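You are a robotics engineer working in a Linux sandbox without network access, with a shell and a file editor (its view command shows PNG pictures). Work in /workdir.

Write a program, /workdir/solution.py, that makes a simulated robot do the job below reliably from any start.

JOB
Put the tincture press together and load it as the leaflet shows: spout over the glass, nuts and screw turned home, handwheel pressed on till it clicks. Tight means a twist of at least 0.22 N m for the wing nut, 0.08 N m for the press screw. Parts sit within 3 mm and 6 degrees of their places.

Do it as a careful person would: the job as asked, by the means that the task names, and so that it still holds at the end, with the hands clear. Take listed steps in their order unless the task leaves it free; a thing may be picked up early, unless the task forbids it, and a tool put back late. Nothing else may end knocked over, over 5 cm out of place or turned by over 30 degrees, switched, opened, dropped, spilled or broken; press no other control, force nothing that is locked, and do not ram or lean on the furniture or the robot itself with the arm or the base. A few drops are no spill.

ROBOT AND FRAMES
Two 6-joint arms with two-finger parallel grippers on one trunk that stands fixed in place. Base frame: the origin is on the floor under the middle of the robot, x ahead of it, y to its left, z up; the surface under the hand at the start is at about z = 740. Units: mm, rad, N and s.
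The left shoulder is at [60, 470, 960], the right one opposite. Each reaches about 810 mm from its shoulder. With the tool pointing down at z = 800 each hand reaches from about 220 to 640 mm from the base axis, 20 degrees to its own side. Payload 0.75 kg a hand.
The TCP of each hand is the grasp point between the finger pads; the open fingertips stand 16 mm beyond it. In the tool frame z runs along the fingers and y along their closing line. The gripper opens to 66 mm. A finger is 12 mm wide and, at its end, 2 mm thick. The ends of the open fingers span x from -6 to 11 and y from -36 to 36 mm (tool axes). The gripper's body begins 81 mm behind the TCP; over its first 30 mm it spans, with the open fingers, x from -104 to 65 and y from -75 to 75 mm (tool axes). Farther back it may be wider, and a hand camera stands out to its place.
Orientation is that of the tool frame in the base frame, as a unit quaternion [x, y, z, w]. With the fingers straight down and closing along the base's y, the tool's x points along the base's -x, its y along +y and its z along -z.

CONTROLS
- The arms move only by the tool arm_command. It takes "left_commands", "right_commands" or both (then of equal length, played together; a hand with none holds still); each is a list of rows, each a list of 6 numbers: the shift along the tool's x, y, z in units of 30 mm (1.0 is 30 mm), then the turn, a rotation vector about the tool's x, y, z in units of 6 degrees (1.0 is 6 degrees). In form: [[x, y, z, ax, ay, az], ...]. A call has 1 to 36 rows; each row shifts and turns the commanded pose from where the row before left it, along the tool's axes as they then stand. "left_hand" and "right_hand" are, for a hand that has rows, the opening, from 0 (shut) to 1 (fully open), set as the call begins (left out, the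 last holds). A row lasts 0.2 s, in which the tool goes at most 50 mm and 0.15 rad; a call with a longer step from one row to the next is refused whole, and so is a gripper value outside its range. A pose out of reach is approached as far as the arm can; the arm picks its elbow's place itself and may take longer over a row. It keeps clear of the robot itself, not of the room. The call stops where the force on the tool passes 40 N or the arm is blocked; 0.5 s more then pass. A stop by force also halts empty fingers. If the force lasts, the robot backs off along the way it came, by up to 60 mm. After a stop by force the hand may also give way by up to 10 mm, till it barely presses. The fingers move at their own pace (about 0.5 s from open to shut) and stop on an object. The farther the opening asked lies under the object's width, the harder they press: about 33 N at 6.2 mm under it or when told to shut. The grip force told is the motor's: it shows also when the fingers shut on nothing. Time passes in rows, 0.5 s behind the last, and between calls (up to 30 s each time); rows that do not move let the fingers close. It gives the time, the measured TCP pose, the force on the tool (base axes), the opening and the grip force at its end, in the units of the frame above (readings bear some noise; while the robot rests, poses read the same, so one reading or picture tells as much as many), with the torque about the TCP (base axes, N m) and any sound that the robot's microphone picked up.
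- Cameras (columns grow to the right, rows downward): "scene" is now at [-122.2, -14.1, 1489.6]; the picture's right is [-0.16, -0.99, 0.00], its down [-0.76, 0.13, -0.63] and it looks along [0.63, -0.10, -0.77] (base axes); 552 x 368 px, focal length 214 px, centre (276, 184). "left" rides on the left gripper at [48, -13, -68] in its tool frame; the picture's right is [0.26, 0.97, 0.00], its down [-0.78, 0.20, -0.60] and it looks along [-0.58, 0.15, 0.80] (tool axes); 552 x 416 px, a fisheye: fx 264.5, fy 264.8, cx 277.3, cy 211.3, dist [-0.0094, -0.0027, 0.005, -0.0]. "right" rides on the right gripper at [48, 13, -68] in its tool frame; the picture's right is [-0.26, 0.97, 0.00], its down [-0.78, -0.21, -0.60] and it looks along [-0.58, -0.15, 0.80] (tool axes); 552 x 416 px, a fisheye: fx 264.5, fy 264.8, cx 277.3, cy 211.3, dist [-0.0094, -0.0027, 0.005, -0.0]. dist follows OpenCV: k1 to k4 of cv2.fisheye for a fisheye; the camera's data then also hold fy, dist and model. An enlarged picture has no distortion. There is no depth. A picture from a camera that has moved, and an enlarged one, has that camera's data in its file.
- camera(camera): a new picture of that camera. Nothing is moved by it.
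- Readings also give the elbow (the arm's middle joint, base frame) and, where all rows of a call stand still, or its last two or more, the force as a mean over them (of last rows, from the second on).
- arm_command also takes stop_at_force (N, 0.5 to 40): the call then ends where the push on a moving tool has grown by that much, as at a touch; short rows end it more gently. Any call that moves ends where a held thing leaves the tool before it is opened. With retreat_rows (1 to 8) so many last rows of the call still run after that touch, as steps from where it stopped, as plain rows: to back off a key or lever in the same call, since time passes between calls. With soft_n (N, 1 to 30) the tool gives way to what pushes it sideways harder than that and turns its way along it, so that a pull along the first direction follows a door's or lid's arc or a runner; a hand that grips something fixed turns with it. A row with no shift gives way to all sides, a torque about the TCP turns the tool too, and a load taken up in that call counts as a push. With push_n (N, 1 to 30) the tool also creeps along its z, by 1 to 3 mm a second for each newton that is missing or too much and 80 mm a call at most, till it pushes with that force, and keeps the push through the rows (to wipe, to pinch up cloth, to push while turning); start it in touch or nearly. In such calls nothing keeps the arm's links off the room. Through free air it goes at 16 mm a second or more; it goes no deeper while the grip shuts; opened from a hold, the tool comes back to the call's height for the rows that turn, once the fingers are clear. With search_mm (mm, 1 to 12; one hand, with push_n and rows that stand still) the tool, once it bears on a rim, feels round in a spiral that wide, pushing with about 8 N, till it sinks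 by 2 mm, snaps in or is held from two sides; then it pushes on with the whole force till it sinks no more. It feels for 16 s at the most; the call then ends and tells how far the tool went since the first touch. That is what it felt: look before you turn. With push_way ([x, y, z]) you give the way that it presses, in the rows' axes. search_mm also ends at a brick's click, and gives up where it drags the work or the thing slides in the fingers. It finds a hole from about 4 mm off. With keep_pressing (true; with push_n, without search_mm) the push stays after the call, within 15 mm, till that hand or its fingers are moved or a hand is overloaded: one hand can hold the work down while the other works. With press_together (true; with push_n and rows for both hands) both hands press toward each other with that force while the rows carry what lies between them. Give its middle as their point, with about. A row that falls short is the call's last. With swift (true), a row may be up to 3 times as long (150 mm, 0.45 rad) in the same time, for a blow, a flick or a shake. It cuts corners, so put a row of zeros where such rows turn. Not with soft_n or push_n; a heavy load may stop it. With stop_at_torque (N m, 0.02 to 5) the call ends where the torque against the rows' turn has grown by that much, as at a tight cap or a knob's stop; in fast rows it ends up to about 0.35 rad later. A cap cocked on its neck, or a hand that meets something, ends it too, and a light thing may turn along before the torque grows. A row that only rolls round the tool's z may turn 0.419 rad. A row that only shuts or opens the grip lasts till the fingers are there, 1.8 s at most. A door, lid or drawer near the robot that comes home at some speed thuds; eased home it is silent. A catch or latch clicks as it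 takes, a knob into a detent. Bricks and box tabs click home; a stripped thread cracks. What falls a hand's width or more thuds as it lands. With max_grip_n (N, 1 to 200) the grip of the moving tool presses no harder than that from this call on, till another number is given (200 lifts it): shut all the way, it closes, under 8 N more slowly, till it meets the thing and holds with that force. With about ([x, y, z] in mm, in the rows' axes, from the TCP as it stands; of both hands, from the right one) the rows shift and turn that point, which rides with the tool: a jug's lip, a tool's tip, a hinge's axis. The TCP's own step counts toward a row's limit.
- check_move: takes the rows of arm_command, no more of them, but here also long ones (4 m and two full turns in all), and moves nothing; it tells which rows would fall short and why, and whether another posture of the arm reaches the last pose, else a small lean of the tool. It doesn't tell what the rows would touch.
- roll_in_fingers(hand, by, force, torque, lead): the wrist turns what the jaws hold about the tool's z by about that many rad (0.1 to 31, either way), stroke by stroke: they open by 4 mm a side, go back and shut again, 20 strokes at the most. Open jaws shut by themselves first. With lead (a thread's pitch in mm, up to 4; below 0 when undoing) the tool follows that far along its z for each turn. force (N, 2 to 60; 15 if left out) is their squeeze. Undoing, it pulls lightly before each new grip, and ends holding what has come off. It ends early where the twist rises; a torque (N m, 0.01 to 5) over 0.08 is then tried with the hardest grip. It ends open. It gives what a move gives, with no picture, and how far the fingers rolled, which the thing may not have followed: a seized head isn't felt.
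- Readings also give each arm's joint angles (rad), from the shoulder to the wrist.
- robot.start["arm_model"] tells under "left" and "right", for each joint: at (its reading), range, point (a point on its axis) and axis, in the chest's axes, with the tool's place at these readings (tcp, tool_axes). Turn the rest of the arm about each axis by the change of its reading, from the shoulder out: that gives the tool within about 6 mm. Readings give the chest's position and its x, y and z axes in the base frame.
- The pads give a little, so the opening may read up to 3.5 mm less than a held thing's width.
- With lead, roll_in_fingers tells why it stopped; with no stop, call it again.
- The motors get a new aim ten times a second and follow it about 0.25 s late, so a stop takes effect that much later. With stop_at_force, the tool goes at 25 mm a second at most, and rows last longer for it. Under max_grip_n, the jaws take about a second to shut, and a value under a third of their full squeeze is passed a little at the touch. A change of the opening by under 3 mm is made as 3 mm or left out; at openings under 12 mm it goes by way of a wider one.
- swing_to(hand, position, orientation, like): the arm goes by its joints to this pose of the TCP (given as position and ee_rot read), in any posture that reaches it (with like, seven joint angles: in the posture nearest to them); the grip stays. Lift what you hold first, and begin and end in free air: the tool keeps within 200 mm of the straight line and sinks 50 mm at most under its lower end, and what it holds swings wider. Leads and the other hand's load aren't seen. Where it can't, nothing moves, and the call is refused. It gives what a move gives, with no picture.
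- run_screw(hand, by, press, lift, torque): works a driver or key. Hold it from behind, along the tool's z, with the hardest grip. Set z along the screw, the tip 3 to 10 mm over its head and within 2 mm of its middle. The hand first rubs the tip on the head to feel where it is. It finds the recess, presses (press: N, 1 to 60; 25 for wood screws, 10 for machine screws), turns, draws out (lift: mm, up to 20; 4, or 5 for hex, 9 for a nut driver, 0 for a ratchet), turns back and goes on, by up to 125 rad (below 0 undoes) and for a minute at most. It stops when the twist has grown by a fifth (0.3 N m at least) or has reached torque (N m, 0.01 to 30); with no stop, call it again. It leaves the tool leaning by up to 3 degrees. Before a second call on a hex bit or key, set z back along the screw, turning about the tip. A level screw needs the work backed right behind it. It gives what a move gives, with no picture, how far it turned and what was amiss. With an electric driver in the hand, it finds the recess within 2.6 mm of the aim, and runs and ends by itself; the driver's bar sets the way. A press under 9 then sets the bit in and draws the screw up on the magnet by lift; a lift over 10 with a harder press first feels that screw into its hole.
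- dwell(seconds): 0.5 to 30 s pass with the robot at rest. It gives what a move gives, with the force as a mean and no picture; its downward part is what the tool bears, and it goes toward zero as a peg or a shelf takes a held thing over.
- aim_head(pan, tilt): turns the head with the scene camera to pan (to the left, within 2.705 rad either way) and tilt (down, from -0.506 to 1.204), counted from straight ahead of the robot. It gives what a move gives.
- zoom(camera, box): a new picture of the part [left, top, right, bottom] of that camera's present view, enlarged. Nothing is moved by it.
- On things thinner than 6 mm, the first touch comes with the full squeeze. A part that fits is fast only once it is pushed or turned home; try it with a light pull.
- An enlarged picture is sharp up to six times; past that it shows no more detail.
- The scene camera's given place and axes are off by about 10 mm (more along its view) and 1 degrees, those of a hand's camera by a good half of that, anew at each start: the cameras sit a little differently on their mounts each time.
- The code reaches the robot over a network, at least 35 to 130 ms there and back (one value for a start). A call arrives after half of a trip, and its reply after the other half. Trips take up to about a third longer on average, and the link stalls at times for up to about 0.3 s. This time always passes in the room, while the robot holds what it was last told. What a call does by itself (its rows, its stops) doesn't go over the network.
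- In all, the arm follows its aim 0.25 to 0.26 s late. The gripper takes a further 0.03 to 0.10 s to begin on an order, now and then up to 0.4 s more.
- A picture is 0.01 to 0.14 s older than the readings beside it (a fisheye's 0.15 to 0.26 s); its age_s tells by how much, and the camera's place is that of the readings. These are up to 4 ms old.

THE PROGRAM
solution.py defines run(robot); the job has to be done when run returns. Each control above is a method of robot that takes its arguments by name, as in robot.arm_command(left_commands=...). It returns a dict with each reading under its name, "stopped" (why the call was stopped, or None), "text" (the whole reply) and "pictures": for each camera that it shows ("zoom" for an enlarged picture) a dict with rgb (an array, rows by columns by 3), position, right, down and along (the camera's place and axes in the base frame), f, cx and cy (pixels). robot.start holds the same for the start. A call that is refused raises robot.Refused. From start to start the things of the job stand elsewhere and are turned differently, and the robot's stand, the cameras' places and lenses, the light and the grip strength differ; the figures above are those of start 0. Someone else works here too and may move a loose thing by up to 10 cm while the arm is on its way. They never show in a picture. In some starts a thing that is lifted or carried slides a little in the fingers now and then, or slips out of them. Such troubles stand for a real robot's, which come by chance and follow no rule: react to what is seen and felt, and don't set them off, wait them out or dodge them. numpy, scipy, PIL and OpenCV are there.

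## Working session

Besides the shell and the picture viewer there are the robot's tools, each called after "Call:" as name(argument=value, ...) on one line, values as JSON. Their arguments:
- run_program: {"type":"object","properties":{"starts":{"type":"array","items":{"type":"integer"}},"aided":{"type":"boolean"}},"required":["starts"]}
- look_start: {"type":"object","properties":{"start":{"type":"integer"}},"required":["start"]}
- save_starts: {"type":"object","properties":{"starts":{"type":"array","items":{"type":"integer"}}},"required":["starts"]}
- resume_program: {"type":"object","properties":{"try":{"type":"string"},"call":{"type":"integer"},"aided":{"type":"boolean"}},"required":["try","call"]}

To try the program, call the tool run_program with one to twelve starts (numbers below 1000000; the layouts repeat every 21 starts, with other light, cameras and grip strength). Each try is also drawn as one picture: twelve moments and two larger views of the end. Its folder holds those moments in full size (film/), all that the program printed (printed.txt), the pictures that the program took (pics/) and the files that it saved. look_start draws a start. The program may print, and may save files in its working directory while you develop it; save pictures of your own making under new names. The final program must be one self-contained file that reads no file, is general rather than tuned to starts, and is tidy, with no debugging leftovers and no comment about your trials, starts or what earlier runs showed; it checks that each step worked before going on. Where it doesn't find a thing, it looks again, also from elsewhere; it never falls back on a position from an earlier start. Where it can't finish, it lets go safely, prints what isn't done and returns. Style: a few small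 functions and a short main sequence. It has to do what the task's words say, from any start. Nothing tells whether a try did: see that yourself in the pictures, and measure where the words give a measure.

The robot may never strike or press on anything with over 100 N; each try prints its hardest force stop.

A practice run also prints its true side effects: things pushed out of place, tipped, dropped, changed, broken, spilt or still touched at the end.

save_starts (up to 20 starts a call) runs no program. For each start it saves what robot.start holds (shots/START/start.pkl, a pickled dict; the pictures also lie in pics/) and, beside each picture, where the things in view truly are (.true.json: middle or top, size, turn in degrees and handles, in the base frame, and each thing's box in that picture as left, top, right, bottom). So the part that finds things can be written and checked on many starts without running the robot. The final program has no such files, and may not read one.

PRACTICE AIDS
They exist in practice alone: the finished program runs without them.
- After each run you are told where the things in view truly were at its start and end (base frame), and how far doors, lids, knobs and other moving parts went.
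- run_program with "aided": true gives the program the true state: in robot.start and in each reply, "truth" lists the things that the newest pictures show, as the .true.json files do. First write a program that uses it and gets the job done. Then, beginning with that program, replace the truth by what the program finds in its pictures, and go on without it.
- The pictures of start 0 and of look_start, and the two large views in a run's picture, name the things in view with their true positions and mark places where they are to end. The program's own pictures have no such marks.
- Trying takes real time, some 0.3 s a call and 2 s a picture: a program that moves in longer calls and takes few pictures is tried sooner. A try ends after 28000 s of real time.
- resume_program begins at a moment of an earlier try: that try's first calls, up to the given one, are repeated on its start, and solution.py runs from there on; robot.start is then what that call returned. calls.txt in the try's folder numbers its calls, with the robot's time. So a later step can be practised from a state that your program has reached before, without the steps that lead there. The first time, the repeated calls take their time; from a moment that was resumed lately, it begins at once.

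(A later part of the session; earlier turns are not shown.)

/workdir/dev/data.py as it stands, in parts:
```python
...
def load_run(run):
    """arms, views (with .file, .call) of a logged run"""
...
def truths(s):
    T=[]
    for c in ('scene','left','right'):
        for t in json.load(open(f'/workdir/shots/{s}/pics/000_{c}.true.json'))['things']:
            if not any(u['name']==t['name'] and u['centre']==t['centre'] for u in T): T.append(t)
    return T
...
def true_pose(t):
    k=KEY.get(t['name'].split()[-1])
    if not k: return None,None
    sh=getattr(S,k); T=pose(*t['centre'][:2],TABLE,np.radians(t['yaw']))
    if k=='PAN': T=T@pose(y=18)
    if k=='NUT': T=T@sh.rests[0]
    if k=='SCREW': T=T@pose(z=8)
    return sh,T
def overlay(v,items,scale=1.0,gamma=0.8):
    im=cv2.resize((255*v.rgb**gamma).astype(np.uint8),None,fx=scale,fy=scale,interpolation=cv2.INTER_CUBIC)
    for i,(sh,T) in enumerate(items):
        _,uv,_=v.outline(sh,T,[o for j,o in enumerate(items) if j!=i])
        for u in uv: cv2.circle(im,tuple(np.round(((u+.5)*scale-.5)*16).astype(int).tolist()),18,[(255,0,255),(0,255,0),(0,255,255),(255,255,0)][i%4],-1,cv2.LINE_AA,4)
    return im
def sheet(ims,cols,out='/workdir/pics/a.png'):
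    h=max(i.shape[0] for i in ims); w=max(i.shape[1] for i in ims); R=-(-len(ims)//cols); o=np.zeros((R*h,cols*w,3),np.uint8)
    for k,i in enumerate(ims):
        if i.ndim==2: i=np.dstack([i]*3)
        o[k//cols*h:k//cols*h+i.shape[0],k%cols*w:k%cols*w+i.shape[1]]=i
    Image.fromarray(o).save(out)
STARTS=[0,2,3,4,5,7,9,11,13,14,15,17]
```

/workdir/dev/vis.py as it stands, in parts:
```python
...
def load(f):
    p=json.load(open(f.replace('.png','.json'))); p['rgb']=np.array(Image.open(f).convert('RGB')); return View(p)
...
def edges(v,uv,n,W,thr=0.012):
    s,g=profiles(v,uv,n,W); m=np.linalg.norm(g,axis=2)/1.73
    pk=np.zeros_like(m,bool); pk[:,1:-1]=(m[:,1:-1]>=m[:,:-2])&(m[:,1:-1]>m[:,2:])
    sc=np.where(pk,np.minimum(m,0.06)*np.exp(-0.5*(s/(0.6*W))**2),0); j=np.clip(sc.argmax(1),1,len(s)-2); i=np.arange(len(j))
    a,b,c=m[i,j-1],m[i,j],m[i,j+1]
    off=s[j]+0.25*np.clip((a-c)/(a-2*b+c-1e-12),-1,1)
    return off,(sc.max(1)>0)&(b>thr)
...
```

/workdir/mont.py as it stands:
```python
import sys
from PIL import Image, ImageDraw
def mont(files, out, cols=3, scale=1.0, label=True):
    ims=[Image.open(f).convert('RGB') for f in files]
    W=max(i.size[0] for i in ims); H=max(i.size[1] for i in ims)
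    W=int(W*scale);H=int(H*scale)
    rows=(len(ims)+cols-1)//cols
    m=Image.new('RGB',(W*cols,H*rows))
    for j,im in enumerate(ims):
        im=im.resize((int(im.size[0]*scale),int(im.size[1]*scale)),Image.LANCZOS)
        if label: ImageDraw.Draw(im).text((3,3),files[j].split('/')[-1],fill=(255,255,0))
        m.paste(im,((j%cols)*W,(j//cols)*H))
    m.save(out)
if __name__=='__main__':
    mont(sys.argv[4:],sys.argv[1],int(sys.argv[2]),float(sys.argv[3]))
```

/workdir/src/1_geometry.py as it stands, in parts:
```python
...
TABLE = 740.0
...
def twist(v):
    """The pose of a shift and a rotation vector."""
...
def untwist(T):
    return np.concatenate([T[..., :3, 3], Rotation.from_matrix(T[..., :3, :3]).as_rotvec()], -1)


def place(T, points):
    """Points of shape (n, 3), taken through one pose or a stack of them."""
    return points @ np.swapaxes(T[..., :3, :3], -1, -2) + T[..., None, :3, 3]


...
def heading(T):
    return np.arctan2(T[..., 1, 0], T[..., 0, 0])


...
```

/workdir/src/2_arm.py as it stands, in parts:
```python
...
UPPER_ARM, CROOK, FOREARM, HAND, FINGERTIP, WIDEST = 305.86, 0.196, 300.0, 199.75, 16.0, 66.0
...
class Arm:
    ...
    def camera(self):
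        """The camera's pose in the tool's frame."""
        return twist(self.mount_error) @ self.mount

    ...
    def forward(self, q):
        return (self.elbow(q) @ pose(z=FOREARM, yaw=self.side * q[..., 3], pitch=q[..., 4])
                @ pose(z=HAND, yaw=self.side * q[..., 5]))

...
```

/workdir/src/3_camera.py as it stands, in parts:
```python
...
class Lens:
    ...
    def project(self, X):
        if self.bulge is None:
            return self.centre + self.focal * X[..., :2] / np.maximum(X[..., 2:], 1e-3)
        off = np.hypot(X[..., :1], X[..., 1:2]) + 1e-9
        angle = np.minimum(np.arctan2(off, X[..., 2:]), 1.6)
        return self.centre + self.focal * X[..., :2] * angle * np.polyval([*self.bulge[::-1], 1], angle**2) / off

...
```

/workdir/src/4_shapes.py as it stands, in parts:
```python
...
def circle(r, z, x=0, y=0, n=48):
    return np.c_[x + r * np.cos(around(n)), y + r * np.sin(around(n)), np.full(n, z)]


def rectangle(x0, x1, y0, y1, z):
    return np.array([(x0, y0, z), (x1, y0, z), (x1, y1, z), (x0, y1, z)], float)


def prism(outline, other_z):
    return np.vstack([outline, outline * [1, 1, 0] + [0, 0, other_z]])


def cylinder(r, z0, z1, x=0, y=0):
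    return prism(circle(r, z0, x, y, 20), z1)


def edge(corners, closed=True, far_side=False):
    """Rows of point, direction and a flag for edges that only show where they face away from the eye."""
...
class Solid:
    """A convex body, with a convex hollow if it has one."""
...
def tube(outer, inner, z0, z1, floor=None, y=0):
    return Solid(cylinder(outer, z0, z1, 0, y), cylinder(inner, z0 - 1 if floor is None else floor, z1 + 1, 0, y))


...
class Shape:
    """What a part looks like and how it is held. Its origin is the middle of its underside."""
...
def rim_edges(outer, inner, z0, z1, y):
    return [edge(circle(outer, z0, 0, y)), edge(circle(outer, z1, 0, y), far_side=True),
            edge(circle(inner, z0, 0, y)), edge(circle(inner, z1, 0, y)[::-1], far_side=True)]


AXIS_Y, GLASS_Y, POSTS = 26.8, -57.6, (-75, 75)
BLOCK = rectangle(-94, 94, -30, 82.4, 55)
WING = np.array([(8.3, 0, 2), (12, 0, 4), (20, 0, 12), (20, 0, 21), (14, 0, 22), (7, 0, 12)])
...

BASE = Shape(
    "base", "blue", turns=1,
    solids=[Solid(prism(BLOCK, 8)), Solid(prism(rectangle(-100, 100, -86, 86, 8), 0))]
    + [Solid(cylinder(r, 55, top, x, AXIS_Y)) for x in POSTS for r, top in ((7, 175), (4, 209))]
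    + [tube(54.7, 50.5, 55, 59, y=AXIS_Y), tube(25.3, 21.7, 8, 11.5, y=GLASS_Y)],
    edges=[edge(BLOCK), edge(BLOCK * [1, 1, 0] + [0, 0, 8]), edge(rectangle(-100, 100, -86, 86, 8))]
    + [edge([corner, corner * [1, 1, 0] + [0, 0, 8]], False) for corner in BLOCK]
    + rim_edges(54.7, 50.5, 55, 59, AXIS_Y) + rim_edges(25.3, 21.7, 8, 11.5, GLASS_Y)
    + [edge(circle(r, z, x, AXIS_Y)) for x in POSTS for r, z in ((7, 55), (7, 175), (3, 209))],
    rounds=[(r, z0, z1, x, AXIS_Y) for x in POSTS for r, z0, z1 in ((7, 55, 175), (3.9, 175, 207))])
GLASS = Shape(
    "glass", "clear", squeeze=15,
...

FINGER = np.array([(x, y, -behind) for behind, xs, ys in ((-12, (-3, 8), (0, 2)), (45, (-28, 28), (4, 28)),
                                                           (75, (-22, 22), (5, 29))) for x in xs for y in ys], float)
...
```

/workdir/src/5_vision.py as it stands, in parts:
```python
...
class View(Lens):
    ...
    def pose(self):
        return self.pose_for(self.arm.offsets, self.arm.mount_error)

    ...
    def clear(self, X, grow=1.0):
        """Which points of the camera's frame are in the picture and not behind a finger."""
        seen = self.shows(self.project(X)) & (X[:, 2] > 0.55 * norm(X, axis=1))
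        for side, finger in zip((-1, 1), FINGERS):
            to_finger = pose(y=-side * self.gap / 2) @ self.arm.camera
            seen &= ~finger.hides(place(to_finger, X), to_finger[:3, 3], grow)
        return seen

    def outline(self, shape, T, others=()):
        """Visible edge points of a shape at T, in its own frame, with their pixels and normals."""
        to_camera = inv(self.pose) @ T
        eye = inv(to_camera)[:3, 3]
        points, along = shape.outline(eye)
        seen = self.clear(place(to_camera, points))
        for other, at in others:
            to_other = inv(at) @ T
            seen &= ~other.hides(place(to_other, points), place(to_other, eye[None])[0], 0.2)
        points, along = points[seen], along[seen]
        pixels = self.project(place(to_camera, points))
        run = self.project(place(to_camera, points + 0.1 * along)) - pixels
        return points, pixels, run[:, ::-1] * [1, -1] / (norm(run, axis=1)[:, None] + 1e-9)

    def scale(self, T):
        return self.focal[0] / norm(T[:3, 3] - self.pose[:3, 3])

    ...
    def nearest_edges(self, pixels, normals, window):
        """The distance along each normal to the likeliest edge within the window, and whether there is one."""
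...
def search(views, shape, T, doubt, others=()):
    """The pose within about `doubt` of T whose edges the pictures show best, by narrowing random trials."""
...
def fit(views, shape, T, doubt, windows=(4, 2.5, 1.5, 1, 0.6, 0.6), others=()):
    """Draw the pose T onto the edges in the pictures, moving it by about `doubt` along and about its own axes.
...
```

```bash
cd /workdir/dev && cat > dims.py <<'E'
from data import *
from scipy.spatial import cKDTree
def groups(sh):
    E=sh.edges; d=norm(np.diff(E[:,:3],axis=0),axis=1); turn=np.sum(E[1:,3:6]*E[:-1,3:6],1)
    al=np.sum(np.diff(E[:,:3],axis=0)*(E[1:,3:6]+E[:-1,3:6]),1)/(d*norm(E[1:,3:6]+E[:-1,3:6],axis=1)+1e-9)
    return np.r_[0,np.cumsum((turn<0.6)|(al<0.985)|(d>16))]
def refine(sh,obs,doubt,window=1.2,prior=1.0,hard=None,minpx=2.5):
    G=groups(sh); ng=G.max()+1; tree=cKDTree(np.c_[sh.edges[:,:3]]); nr=len(sh.rounds); N=2*ng+nr
    x=np.zeros(N); obs=[list(o) for o in obs]; cnt=np.zeros(ng+nr); hit=np.zeros(ng+nr)
    for it,w in enumerate([window,window,window*.7,window*.5,window*.5]):
        A=np.eye(N)/prior**2; b=-x/prior**2; cnt[:]=0; hit[:]=0; keep=[]
        for g in range(ng):
            for k in (0,1):
                if hard and hard(sh.edges[G==g],k): A[2*g+k,2*g+k]+=1e6
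        for o in obs:
            v,T=o[:2]; P,uv,n=v.outline(sh,T,o[2] if len(o)>2 else ())
            if len(P)<8: continue
            d,i=tree.query(P); D=np.zeros((len(P),N,3)); gid=G[i].copy()
            for j in range(len(P)):
                if d[j]<1e-6:
                    t=sh.edges[i[j],3:6]
                    if abs(t[2])<0.01: D[j,2*gid[j]]=np.cross(t,[0,0,1]); D[j,2*gid[j]+1]=[0,0,1]
                    elif abs(t[2])<0.99 or sh.name=='wing nut': D[j,2*gid[j]]=np.cross(t,[0,1,0]); D[j,2*gid[j]+1]=[0,1,0]
                    else: D[j,2*gid[j]]=[1,0,0]; D[j,2*gid[j]+1]=[0,1,0]
                else:
                    k=np.argmin([abs(norm(P[j,:2]-r[3:])-r[0])+100*(not r[1]<=P[j,2]<=r[2]) for r in sh.rounds]); r=sh.rounds[k]
                    D[j,2*ng+k,:2]=(P[j,:2]-r[3:])/r[0]; gid[j]=ng+k
            C=inv(v.pose)@T; P=P+np.einsum('jnk,n->jk',D,x); uv=v.project(place(C,P))
            g3=np.stack([np.sum((v.project(place(C,P+1e-3*e))-uv)*n,1)/1e-3 for e in np.eye(3)],1)
            J=np.einsum('jnk,jk->jn',D,g3); K=(np.sum((v.project(place(C@twist(1e-4*np.eye(6)),P))-uv)*n,-1)/1e-4).T
            reach=max(w*v.scale(T),minpx); off,ok=v.nearest_edges(uv,n,reach); W=ok/(1+(off/(.4*reach))**2)**2/(0.5*reach)**2
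            np.add.at(cnt,gid,1); np.add.at(hit,gid,ok&(abs(off)<.4*reach))
            KK=inv(K.T*W@K+np.diag(1/(np.array(doubt)+1e-6)**2)); JK=J.T*W@K
            A+=J.T*W@J-JK@KK@JK.T; b+=J.T@(W*off)-JK@KK@(K.T@(W*off)); keep.append((o,KK,JK,K.T@(W*off)))
        dx=np.linalg.solve(A,b); x+=dx
        for o,KK,JK,r in keep: o[1]=o[1]@twist(KK@(r-JK.T@dx))
    sd=np.sqrt(np.diag(inv(A)))
    for g in range(ng):
        E=sh.edges[G==g]; m=E[:,:3].mean(0)
        if cnt[g]>3: print('%2d mid(%.1f %.1f %.1f) r%.1f t(%.1f %.1f %.1f) far%d n%d hit%.2f  dn %+.2f(%.2f) dz %+.2f(%.2f)'%(g,*m,norm(E[:,:3]-m,axis=1).max(),*E[:,3:6].mean(0),E[0,6],cnt[g],hit[g]/cnt[g],x[2*g],sd[2*g],x[2*g+1],sd[2*g+1]))
    for k,r in enumerate(sh.rounds): print('round',r,'hit%.2f dr %+.2f(%.2f)'%(hit[ng+k]/max(cnt[ng+k],1),x[2*ng+k],sd[2*ng+k]))
    return obs
if __name__=='__main__':
    F=pickle.load(open('basefits.pkl','rb')); obs=[]
    for s in STARTS:
        arms,views,log=load_run(f'/workdir/runs/014_start{s}')
        obs+=[(v,F[s,v.call][0]) for v in views if F.get((s,v.call),(0,0))[1]>0.77]
    def hard(E,k):
        m=E[:,:3].mean(0); return (m[2]>208 and k==1) or (k==0 and abs(m[2]-8)<1 and (abs(m[0])>99 or abs(m[1])>85))
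    refine(BASE,obs,[5,5,5,.01,.01,.01],2.0,1.0,hard)
E
python3 dims.py
```

```text
 0 mid(-0.1 -30.0 55.0) r89.2 t(1.0 0.0 0.0) far0 n1646 hit0.89  dn +0.22(0.03) dz -1.48(0.09)
 1 mid(94.0 26.1 55.0) r51.6 t(0.0 1.0 0.0) far0 n883 hit0.82  dn -0.36(0.06) dz -0.96(0.11)
 2 mid(0.1 82.4 55.0) r89.2 t(-1.0 0.0 0.0) far0 n1352 hit0.87  dn +1.00(0.05) dz -1.09(0.11)
 3 mid(-94.0 26.3 55.0) r51.6 t(0.0 -1.0 0.0) far0 n806 hit0.88  dn -0.07(0.05) dz -1.19(0.11)
 4 mid(-0.1 -30.0 8.0) r89.2 t(1.0 0.0 0.0) far0 n992 hit0.70  dn +0.49(0.08) dz +1.35(0.22)
 5 mid(94.0 26.1 8.0) r51.6 t(0.0 1.0 0.0) far0 n264 hit0.61  dn -0.12(0.12) dz +0.67(0.41)
 6 mid(0.1 82.4 8.0) r89.2 t(-1.0 0.0 0.0) far0 n304 hit0.84  dn +1.17(0.11) dz +1.09(0.40)
 7 mid(-94.0 26.3 8.0) r51.6 t(0.0 -1.0 0.0) far0 n296 hit0.83  dn +0.20(0.11) dz +1.23(0.35)
 8 mid(-0.5 -86.0 8.0) r94.3 t(1.0 0.0 0.0) far0 n1452 hit0.94  dn -0.00(0.00) dz -2.02(0.13)
 9 mid(100.0 -3.1 8.0) r78.6 t(0.0 1.0 0.0) far0 n671 hit0.99  dn +0.00(0.00) dz -1.98(0.14)
10 mid(0.5 86.0 8.0) r99.5 t(-1.0 0.0 0.0) far0 n366 hit0.81  dn +0.00(0.00) dz -1.42(0.28)
11 mid(-100.0 -2.2 8.0) r78.6 t(0.0 -1.0 0.0) far0 n734 hit0.97  dn +0.00(0.00) dz -2.10(0.15)
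12 mid(-94.0 -30.0 31.5) r22.2 t(0.0 0.0 -1.0) far0 n1140 hit0.74  dn +0.43(0.08) dz +0.46(0.07)
13 mid(94.0 -30.0 31.5) r22.2 t(0.0 0.0 -1.0) far0 n1003 hit0.71  dn -0.35(0.08) dz +0.36(0.07)
14 mid(94.0 82.4 31.5) r22.2 t(0.0 0.0 -1.0) far0 n799 hit0.81  dn -0.41(0.08) dz +0.63(0.08)
15 mid(-94.0 82.4 31.5) r22.2 t(0.0 0.0 -1.0) far0 n614 hit0.87  dn +0.11(0.08) dz +0.34(0.09)
16 mid(-0.0 26.8 55.0) r54.7 t(0.0 -0.0 0.0) far0 n1938 hit0.93  dn +0.76(0.04) dz +1.17(0.10)
17 mid(-0.0 26.8 59.0) r54.7 t(0.0 -0.0 0.0) far1 n2381 hit0.90  dn +0.49(0.05) dz +0.96(0.11)
18 mid(-0.0 26.8 55.0) r50.5 t(0.0 0.0 0.0) far0 n2014 hit0.99  dn -0.02(0.05) dz +0.35(0.11)
19 mid(-0.0 26.8 59.0) r50.5 t(-0.0 -0.0 0.0) far1 n1422 hit0.97  dn +0.05(0.05) dz -0.41(0.13)
20 mid(-0.0 -57.6 8.0) r25.3 t(-0.0 0.0 0.0) far0 n1202 hit0.98  dn +0.21(0.04) dz -0.29(0.15)
21 mid(-0.0 -57.6 11.5) r25.3 t(-0.0 0.0 0.0) far1 n1372 hit0.90  dn +0.04(0.06) dz -0.16(0.16)
22 mid(-0.0 -57.6 8.0) r21.7 t(0.0 0.0 0.0) far0 n1351 hit0.99  dn +0.11(0.05) dz -0.83(0.15)
23 mid(-0.0 -57.6 11.5) r21.7 t(0.0 -0.0 0.0) far1 n860 hit0.99  dn -0.10(0.07) dz -1.30(0.19)
24 mid(-75.0 26.8 55.0) r7.0 t(-0.0 -0.0 0.0) far0 n796 hit0.89  dn +0.07(0.06) dz +0.18(0.15)
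25 mid(-75.0 26.8 175.0) r7.0 t(-0.0 -0.0 0.0) far0 n1261 hit0.95  dn +0.07(0.03) dz -0.11(0.06)
26 mid(-75.0 26.8 209.0) r3.0 t(0.0 -0.0 0.0) far0 n1014 hit0.90  dn -0.04(0.03) dz +0.00(0.00)
27 mid(75.0 26.8 55.0) r7.0 t(-0.0 -0.0 0.0) far0 n910 hit0.89  dn +0.06(0.06) dz +0.16(0.14)
28 mid(75.0 26.8 175.0) r7.0 t(-0.0 -0.0 0.0) far0 n1276 hit0.92  dn +0.06(0.03) dz -0.10(0.06)
29 mid(75.0 26.8 209.0) r3.0 t(0.0 -0.0 0.0) far0 n1044 hit0.87  dn -0.02(0.03) dz -0.00(0.00)
round (7, 55, 175, -75, 26.8) hit0.90 dr -0.10(0.01)
round (3.9, 175, 207, -75, 26.8) hit0.85 dr +0.15(0.02)
round (7, 55, 175, 75, 26.8) hit0.90 dr -0.10(0.01)
round (3.9, 175, 207, 75, 26.8) hit0.80 dr +0.10(0.02)
```

```bash
cd /workdir/src && python3 - <<'E'
s=open('4_shapes.py').read()
a=s.index('BASE = Shape('); b=s.index('GLASS = Shape(')
s=s[:a]+'''BASE = Shape(
    "base", "blue", turns=1,
    solids=[Solid(prism(BLOCK, 6)), Solid(prism(rectangle(-100, 100, -86, 86, 6), 0))]
    + [Solid(cylinder(r, 55, top, x, AXIS_Y)) for x in POSTS for r, top in ((7, 175), (4, 209))]
    + [tube(55.3, 50.5, 55, 59, y=AXIS_Y), tube(25.5, 21.7, 7, 10.5, y=GLASS_Y)],
    edges=[edge(BLOCK), edge(BLOCK * [1, 1, 0] + [0, 0, 8.5]), edge(rectangle(-100, 100, -86, 86, 6))]
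    + [edge([corner, corner * [1, 1, 0] + [0, 0, 8]], False) for corner in BLOCK]
    + rim_edges(55.3, 50.5, 55.5, 59.3, AXIS_Y) + rim_edges(25.5, 21.8, 7.4, 10.8, GLASS_Y)
    + [edge(circle(r, z, x, AXIS_Y)) for x in POSTS for r, z in ((7, 55), (7, 175), (3, 209))],
    rounds=[(r, z0, z1, x, AXIS_Y) for x in POSTS for r, z0, z1 in ((7, 55, 175), (4, 175, 207))])
'''+s[b:]
s=s.replace("BLOCK = rectangle(-94, 94, -30, 82.4, 55)","BLOCK = rectangle(-93.8, 93.8, -30, 83.4, 53.9)")
s=s.replace("((-12, (-3, 8), (0, 2))","((-16, (-3, 8), (0, 2))")
open('4_shapes.py','w').write(s)
s=open('5_vision.py').read()
s+='''def calibrate(arms, sightings, bases):
    """Find the joint offsets, camera mounts and base poses that explain where the cameras saw the base.

    A sighting is a view, the base's pose in its camera's frame and that pose's number in `bases`.
    """
    def misses(x):
        frames = pose(*x[24::3, None].T, x[25::3], TABLE, x[26::3]) @ pose(0, AXIS_Y, 100)
        out = []
        for arm, values in zip(arms, x[:24].reshape(2, 12)):
            out.append(values / np.repeat([0.01, 0.04, 3, 0.006], 3))
            own = [(v.read, v.in_tool @ seen @ pose(0, AXIS_Y, 100), n) for v, seen, n in sightings if v.arm is arm]
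            if own:
                read, seen, number = map(np.array, zip(*own))
                found = arm.forward(read + values[:6]) @ twist(values[6:]) @ seen
                out.append((untwist(inv(frames[number]) @ found) / np.repeat([0.7, 0.0025], 3)).ravel())
        return np.concatenate(out)

    start = np.concatenate([np.r_[arm.offsets, arm.mount_error] for arm in arms]
                           + [(*T[:2, 3], heading(T)) for T in bases])
    x = least_squares(misses, start, loss="soft_l1", f_scale=2, x_scale="jac", ftol=1e-5).x
    for arm, values in zip(arms, x[:24].reshape(2, 12)):
        arm.offsets, arm.mount_error = values[:6], values[6:]
    bases[:] = pose(x[24::3], x[25::3], TABLE, x[26::3])


'''
s=s.replace("pose(*x[24::3, None].T, x[25::3]","pose(x[24::3], x[25::3]")
open('5_vision.py','w').write(s)
E
cd ../dev && cat > t2.py <<'E'
from data import *
out={}
for s in STARTS:
    t0=time.time(); arms,views,log=load_run(f'/workdir/runs/014_start{s}'); arms=list(arms.values())
    B=[true_pose(t)[1] for t in truths(s) if 'base' in t['name']][0]; bases=[B]
    Z=[v for v in views if v.bulge is None]
    for rnd in range(2):
        sg=[];sups=[]
        for v in Z:
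            T=search([v],BASE,bases[0],np.array([18,18,12,.035,.035,.05])/(1+3*rnd))
            T,sup=fit([v],BASE,T,[20,20,20,.05,.05,.05],(3,3,2,1.5,1,1,1)); sups.append(sup)
            if sup>0.65: sg.append((v,inv(v.pose)@T,0))
        calibrate(arms,sg,bases)
    r=np.array([untwist(inv(bases[0]@pose(0,27,100))@v.pose@c@pose(0,27,100)) for v,c,_ in sg])*[1,1,1,57.3,57.3,57.3]
    print(s,len(sg),'min%.2f'%min(sups),'base err',untwist(inv(B)@bases[0])[[0,1,5]]*[1,1,57.3],'rms',r.std(0),'%.0fs'%(time.time()-t0))
    for a in arms: print('   ',np.degrees(a.offsets),a.mount_error[:3],np.degrees(a.mount_error[3:]))
    out[s]=[(a.offsets,a.mount_error) for a in arms],bases[0]
pickle.dump(out,open('cal14.pkl','wb'))
E
python3 t2.py
```

```text
0 10 min0.76 base err [-1.84 -4.21  0.18] rms [0.48 0.37 0.48 0.14 0.18 0.08] 10s
    [-0.07  0.15 -0.27  0.02 -0.53 -2.36] [ 5.7  -3.11 -1.03] [ 0.   -0.17  0.05]
    [ 1.39  0.3  -0.37 -4.54 -0.35  2.33] [ 1.25 -4.8   6.66] [-0.77  0.27  0.05]
2 9 min0.63 base err [-11.14  -4.68  -0.65] rms [0.44 0.29 0.34 0.24 0.12 0.07] 10s
    [ 1.64  0.02  0.15 -2.3  -3.46 -4.65] [ 14.    -3.38 -11.75] [0.35 0.38 0.08]
    [-1.    0.13 -0.25 -0.52  1.41  1.13] [-0.93 -1.67  3.12] [-0.18  0.4   0.02]
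3 10 min0.82 base err [-0.81 -4.45  0.25] rms [0.27 0.4  0.33 0.18 0.13 0.11] 9s
    [ 0.29 -0.07  0.08 -1.59 -0.53  0.25] [-6.38  0.86 -1.19] [-0.15 -0.5  -0.01]
    [ 1.34  0.12 -0.15 -2.95 -1.96  0.53] [-1.38 -0.37  1.5 ] [ 0.12 -0.32  0.01]
4 10 min0.70 base err [-0.19 -0.68 -0.31] rms [0.39 0.42 0.47 0.12 0.11 0.08] 8s
    [-0.64  0.14 -0.07  1.38  0.43  0.94] [  6.75   3.48 -10.75] [-0.38 -0.04 -0.02]
    [ 0.23  0.12 -0.03 -0.31 -0.33  2.21] [ 3.46 -0.84 -2.44] [0.26 0.09 0.05]
5 10 min0.79 base err [-5.01 -0.12  0.66] rms [1.66 0.76 0.45 0.21 0.28 0.14] 8s
    [-0.84  0.81 -1.08  0.37  3.69 -2.82] [-1.37 -0.28  1.69] [ 0.39 -0.22  0.05]
    [ 2.28  0.37 -0.47 -3.59 -1.33  6.1 ] [-1.12  4.52  0.17] [ 0.76 -0.2   0.08]
7 10 min0.84 base err [-3.2   9.24  0.08] rms [0.48 0.4  0.46 0.24 0.17 0.1 ] 8s
    [-0.32  0.4  -0.71  0.07 -1.61  3.12] [-1.82  8.04 12.38] [-0.15  0.37 -0.06]
    [ 0.94  0.25 -0.26 -1.92 -3.56 -0.87] [ 5.47  2.66 -2.74] [ 0.51 -0.1  -0.02]
9 10 min0.81 base err [ 1.22 -1.1  -0.06] rms [0.4  0.34 0.28 0.15 0.25 0.09] 9s
    [ 1.05  0.28 -0.27 -2.62  0.01 -0.57] [ 3.64  0.77 -7.87] [ 0.1  -0.56  0.01]
    [ 0.4   0.06 -0.01 -1.1  -0.29 -2.35] [ 1.8   0.56 -0.62] [-0.27  0.17 -0.05]
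11 10 min0.82 base err [-0.32  1.86  0.67] rms [0.23 0.35 0.28 0.11 0.14 0.06] 9s
    [-0.74  0.2  -0.36  1.38  2.42 -0.06] [3.22 2.43 0.77] [ 0.35 -0.08  0.  ]
    [ 1.07  0.27 -0.22 -2.7   0.38  3.15] [-3.52  1.97  6.37] [-0.22 -0.2   0.06]
13 10 min0.88 base err [ 2.53 -5.9   0.65] rms [0.43 0.42 0.66 0.13 0.08 0.09] 9s
    [-0.68  0.18 -0.28  2.03  2.31 -1.27] [ 0.16  2.47 -0.93] [-0.16  0.03  0.03]
    [-1.62  0.02  0.25  4.51  1.29 -0.25] [-4.41 -1.84  2.28] [-0.23 -0.04 -0.01]
14 10 min0.84 base err [-5.1  -0.43 -0.32] rms [0.38 0.46 0.37 0.2  0.1  0.11] 11s
    [ 0.74 -0.02  0.26 -2.06  1.15  0.6 ] [-7.52  1.21 12.01] [ 0.3  -0.35 -0.01]
    [-1.19 -0.31  0.26  3.47  1.28 -3.42] [-5.3  -3.23  7.8 ] [-0.26  0.57 -0.06]
15 10 min0.85 base err [ 8.02 -0.69 -0.2 ] rms [0.58 0.58 0.42 0.16 0.15 0.18] 10s
    [ 0.49  0.15 -0.24  0.35 -1.06  3.2 ] [ 2.73  2.15 -1.91] [ 0.08 -0.09 -0.06]
    [ 0.45  0.01  0.09 -3.19  0.39 -1.61] [-2.68 -6.88  5.6 ] [ 0.41  0.38 -0.03]
17 10 min0.83 base err [-4.05 -1.64 -0.18] rms [0.41 0.27 0.18 0.12 0.08 0.07] 9s
    [ 0.11 -0.09  0.33 -0.98  0.92 -1.48] [  2.05   2.89 -10.88] [-0.74  0.2   0.03]
    [-1.09 -0.08  0.23  3.86 -0.31 -2.98] [0.65 3.68 1.04] [-0.08  0.15 -0.06]
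```

```bash
cd /workdir && python3 mont.py pics/a.png 3 1.0 runs/012_start6/pics/{022,033}_zoom.png runs/012_start6/pics/027_zoom.png
```

```text
(no output)
```

View /workdir/pics/a.png

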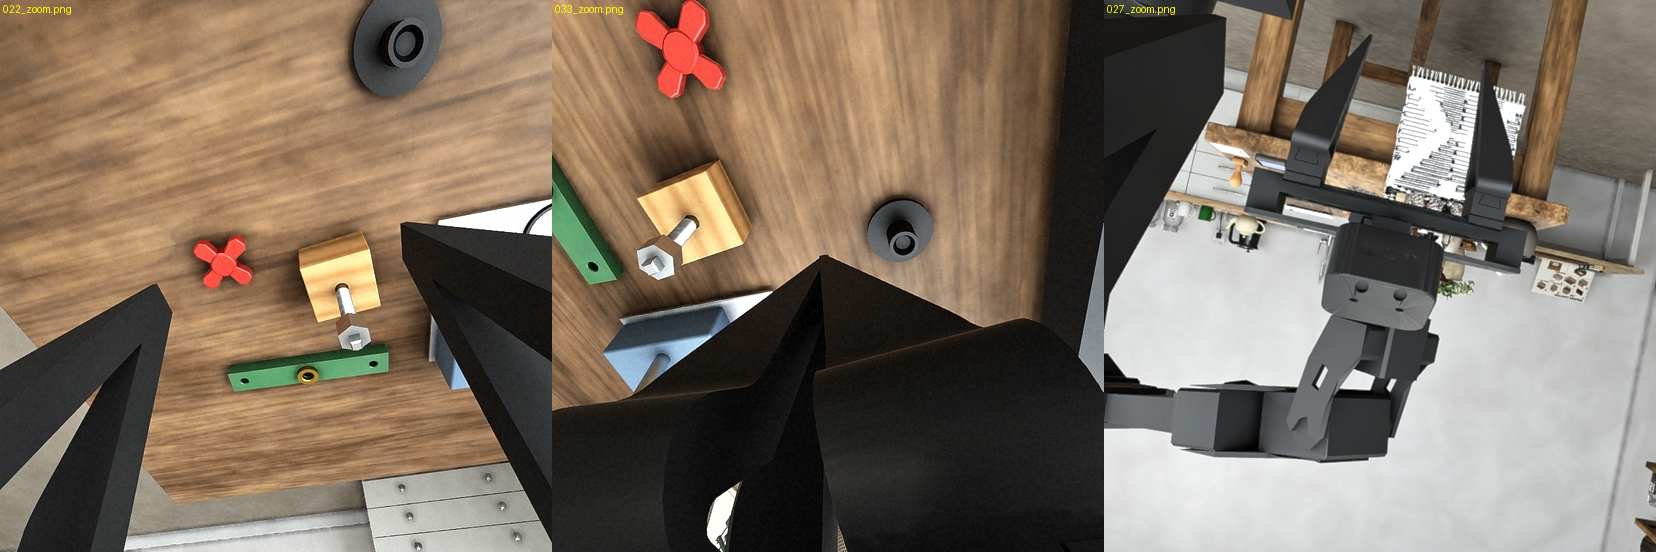

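```bash
cd /workdir/dev && cat > t3.py <<'E'
from data import *
arms,views,log=load_run('/workdir/runs/012_start6')
a=arms['right']; a.mount_error=np.r_[0.34,0.91,-4.9,np.radians([0.36,-0.23,0.04])]
v=[v for v in views if '022' in v.file][0]; w=[v for v in views if '033' in v.file][0]; print(v.gap,w.gap,untwist(a.mount))
def ray(v,uv): return a.camera[:3,:3]@np.r_[(np.array(uv)-v.centre)/v.focal,1]
e=a.camera[:3,3]
for n,(l,r) in dict(A=((156,284),(402,223)),B=((172,313),(401,257))).items():
    dl,dr=ray(v,l),ray(v,r); dl/=dl[2]; dr/=dr[2]; t=v.gap/(dr[1]-dl[1]); print(n,e+t*dl,e+t*dr)
d=ray(w,(824-552,256)); print('shut',e+d/d[2]*t)
for n,pts in dict(outerL=[(100,314),(0,371)],outerR=[(480,231),(551,238)],innerL=[(150,430),(125,550)],innerR=[(470,390),(551,540)]).items():
    for p in pts:
        d=ray(v,p); print(n,[ (e+d*(z-e[2])/d[2]).round(1).tolist() for z in (0,-10,-20,-30)])
E
python3 t3.py
```

```text
65.9 0.0 [ 46.52  12.05 -68.47  -0.45  -0.58   1.76]
A [  7.57 -31.92  11.2 ] [ 7.92 33.98 11.2 ]
B [ -3.08 -32.42  12.23] [-1.88 33.48 12.23]
shut [ 7.05  0.83 12.23]
outerL [[8.5, -43.5, 0.0], [13.7, -35.7, -10.0], [19.0, -28.0, -20.0], [24.3, -20.2, -30.0]]
outerL [[-2.0, -82.2, 0.0], [4.7, -69.1, -10.0], [11.4, -56.1, -20.0], [18.2, -43.0, -30.0]]
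outerR [[7.0, 47.3, 0.0], [12.5, 42.7, -10.0], [18.0, 38.0, -20.0], [23.5, 33.4, -30.0]]
outerR [[1.4, 62.3, 0.0], [7.7, 55.6, -10.0], [13.9, 48.9, -20.0], [20.2, 42.2, -30.0]]
innerL [[-37.8, -53.4, 0.0], [-26.1, -44.3, -10.0], [-14.5, -35.1, -20.0], [-2.9, -26.0, -30.0]]
innerL [[-122.0, -110.2, 0.0], [-98.8, -93.3, -10.0], [-75.7, -76.4, -20.0], [-52.6, -59.5, -30.0]]
innerR [[-44.4, 48.0, 0.0], [-31.9, 43.3, -10.0], [-19.4, 38.6, -20.0], [-6.9, 33.8, -30.0]]
innerR [[-162.3, 90.8, 0.0], [-133.7, 80.2, -10.0], [-105.0, 69.7, -20.0], [-76.4, 59.1, -30.0]]
```

```bash
cd /workdir/src && python3 - <<'E'
s=open('4_shapes.py').read()
a=s.index('FINGER = np.array')
s=s[:a]+'''FINGER = np.array([(x, y, z) for z, xs, ys in ((12, (-2.5, 7.7), (0, 1.5)), (-45, (-24, 24), (4, 22)),
                                               (-52, (-28, 28), (4, 28)), (-75, (-22, 22), (5, 29)))
                   for x in xs for y in ys], float)
FINGERS = [Solid(FINGER * [1, side, 1]) for side in (-1, 1)]
FINGER_LINE = np.array([(-14.5, 2.7, -22), (-2.5, 0, 12), (7.7, 0, 11.7), (7.7, 1.2, 11.7), (17.3, 12, -27)])
OPEN_FINGERS = Shape(
    "fingers", "dark", solids=[Solid(cylinder(1, 0, 1))],
    edges=[edge((FINGER_LINE[k:k + 2] + [0, WIDEST / 2, 0]) * [1, side, 1], False) for k in (0, 1, 3) for side in (-1, 1)])


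'''
open('4_shapes.py','w').write(s)
s=open('5_vision.py').read()
s=s.replace("seen = self.clear(place(to_camera, points))","seen = self.clear(place(to_camera, points)) | (shape is OPEN_FINGERS)")
s=s.replace("np.repeat([0.01, 0.04, 3, 0.006], 3)","np.repeat([0.015, 0.04, 6, 0.006], 3)")
open('5_vision.py','w').write(s)
E
cd ../dev && cat > t4.py <<'E'
from data import *
cal=pickle.load(open('cal14.pkl','rb')); ims=[]; res={}
for s in STARTS:
    arms,views,log=load_run(f'/workdir/runs/014_start{s}')
    for a,(o,m) in zip(arms.values(),cal[s][0]):
        a.mount_error=np.r_[0,0,0,m[3:]]; line=[]
        for v in [v for v in views if v.arm is a and v.bulge is not None]:
            T=search([v],OPEN_FINGERS,v.tool,[6,4,7,0,0,0]); T,sup=fit([v],OPEN_FINGERS,T,[5,5,5,0,0,0],(1.5,1,.6,.6))
            line.append(np.r_[-(inv(v.tool)@T)[:3,3],sup])
        line=np.array(line); res[s,a.name]=np.median(line,0)[:3]
        print(s,a.name,'gap',v.gap,'fingers',np.median(line,0),'spread',np.ptp(line,axis=0),'base',m[:3],'given',a.mount[:3,3])
        if len(ims)<4: ims.append(overlay(v,[(OPEN_FINGERS,T)],1.4))
sheet(ims,2); pickle.dump(res,open('fing14.pkl','wb'))
E
python3 t4.py
```

```text
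0 left gap 66.1 fingers [ 3.94 -3.54 -6.59  0.79] spread [0.37 0.11 0.25 0.14] base [ 5.7  -3.11 -1.03] given [ 47.74 -12.68 -67.87]
0 right gap 66.1 fingers [-0.42 -4.47  2.45  0.87] spread [0.17 0.13 0.12 0.08] base [ 1.25 -4.8   6.66] given [ 47.54  13.07 -67.89]
2 left gap 66.0 fingers [ 11.09  -3.73 -18.86   0.76] spread [0.48 0.21 0.67 0.15] base [ 14.    -3.38 -11.75] given [ 44.08 -11.59 -63.01]
2 right gap 66.0 fingers [-2.84 -2.88 -1.06  0.73] spread [0.04 0.11 0.2  0.05] base [-0.93 -1.67  3.12] given [ 48.15  13.29 -67.59]
3 left gap 66.0 fingers [-7.46  1.47 -4.97  0.8 ] spread [0.28 0.11 1.06 0.1 ] base [-6.38  0.86 -1.19] given [ 47.11 -13.   -67.92]
3 right gap 66.0 fingers [-3.99  1.17 -3.55  0.76] spread [0.11 0.19 0.2  0.12] base [-1.38 -0.37  1.5 ] given [ 48.4   12.01 -67.65]
4 left gap 65.9 fingers [  4.23   3.54 -13.54   0.67] spread [0.69 0.15 0.58 0.11] base [  6.75   3.48 -10.75] given [ 48.03 -12.91 -67.63]
4 right gap 65.9 fingers [ 1.94 -0.79 -4.36  0.89] spread [0.1  0.12 0.29 0.04] base [ 3.46 -0.84 -2.44] given [ 47.6   12.98 -68.11]
5 left gap 66.1 fingers [-2.51  0.83 -1.    0.79] spread [0.22 0.09 0.31 0.12] base [-1.37 -0.28  1.69] given [ 47.89 -12.95 -67.46]
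5 right gap 66.1 fingers [-2.86  4.13 -3.28  0.85] spread [0.07 0.07 0.14 0.06] base [-1.12  4.52  0.17] given [ 47.81  12.11 -67.8 ]
7 left gap 66.0 fingers [-3.75  7.64  8.41  0.91] spread [0.1  0.12 0.17 0.06] base [-1.82  8.04 12.38] given [ 47.92 -12.25 -67.75]
7 right gap 66.0 fingers [ 4.78  1.56 -6.64  0.85] spread [0.16 0.09 0.05 0.06] base [ 5.47  2.66 -2.74] given [ 47.16  13.23 -66.98]
9 left gap 65.9 fingers [  2.09   1.5  -12.4    0.91] spread [0.11 0.08 0.1  0.06] base [ 3.64  0.77 -7.87] given [ 47.66 -12.87 -67.72]
9 right gap 65.9 fingers [ 0.65  0.26 -3.84  0.76] spread [0.15 0.16 0.36 0.3 ] base [ 1.8   0.56 -0.62] given [ 47.7   12.05 -67.99]
11 left gap 66.0 fingers [ 1.74  2.   -3.19  0.88] spread [0.07 0.04 0.36 0.04] base [3.22 2.43 0.77] given [ 47.44 -12.41 -67.25]
11 right gap 66.0 fingers [-5.96  0.2   3.86  0.54] spread [0.12 0.17 0.29 0.04] base [-3.52  1.97  6.37] given [ 48.41  13.07 -68.18]
13 left gap 65.9 fingers [ 0.06  2.55 -3.64  0.89] spread [0.1  0.08 0.31 0.08] base [ 0.16  2.47 -0.93] given [ 46.59 -12.57 -67.73]
13 right gap 65.9 fingers [-6.73 -0.01  2.84  0.69] spread [0.05 0.07 0.27 0.07] base [-4.41 -1.84  2.28] given [ 47.5   11.8  -67.82]
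14 left gap 66.0 fingers [-9.17  1.26  8.87  0.82] spread [0.07 0.11 0.16 0.05] base [-7.52  1.21 12.01] given [ 47.77 -12.52 -68.06]
14 right gap 66.0 fingers [-7.21 -5.08  6.88  0.82] spread [0.14 0.17 0.43 0.08] base [-5.3  -3.23  7.8 ] given [ 47.55  13.39 -68.07]
15 left gap 65.9 fingers [-0.14  2.28 -8.38  0.77] spread [0.14 0.05 0.2  0.05] base [ 2.73  2.15 -1.91] given [ 47.45 -12.8  -67.67]
15 right gap 65.9 fingers [-4.95 -5.92  2.05  0.68] spread [0.05 0.07 0.2  0.04] base [-2.68 -6.88  5.6 ] given [ 47.85  12.1  -67.42]
17 left gap 65.9 fingers [ -0.19   4.13 -14.75   0.74] spread [0.16 0.16 0.74 0.1 ] base [  2.05   2.89 -10.88] given [ 47.73 -13.06 -67.69]
17 right gap 65.9 fingers [-1.45  4.24 -0.82  0.82] spread [0.19 0.07 0.12 0.08] base [0.65 3.68 1.04] given [ 48.21  12.55 -66.99]
```

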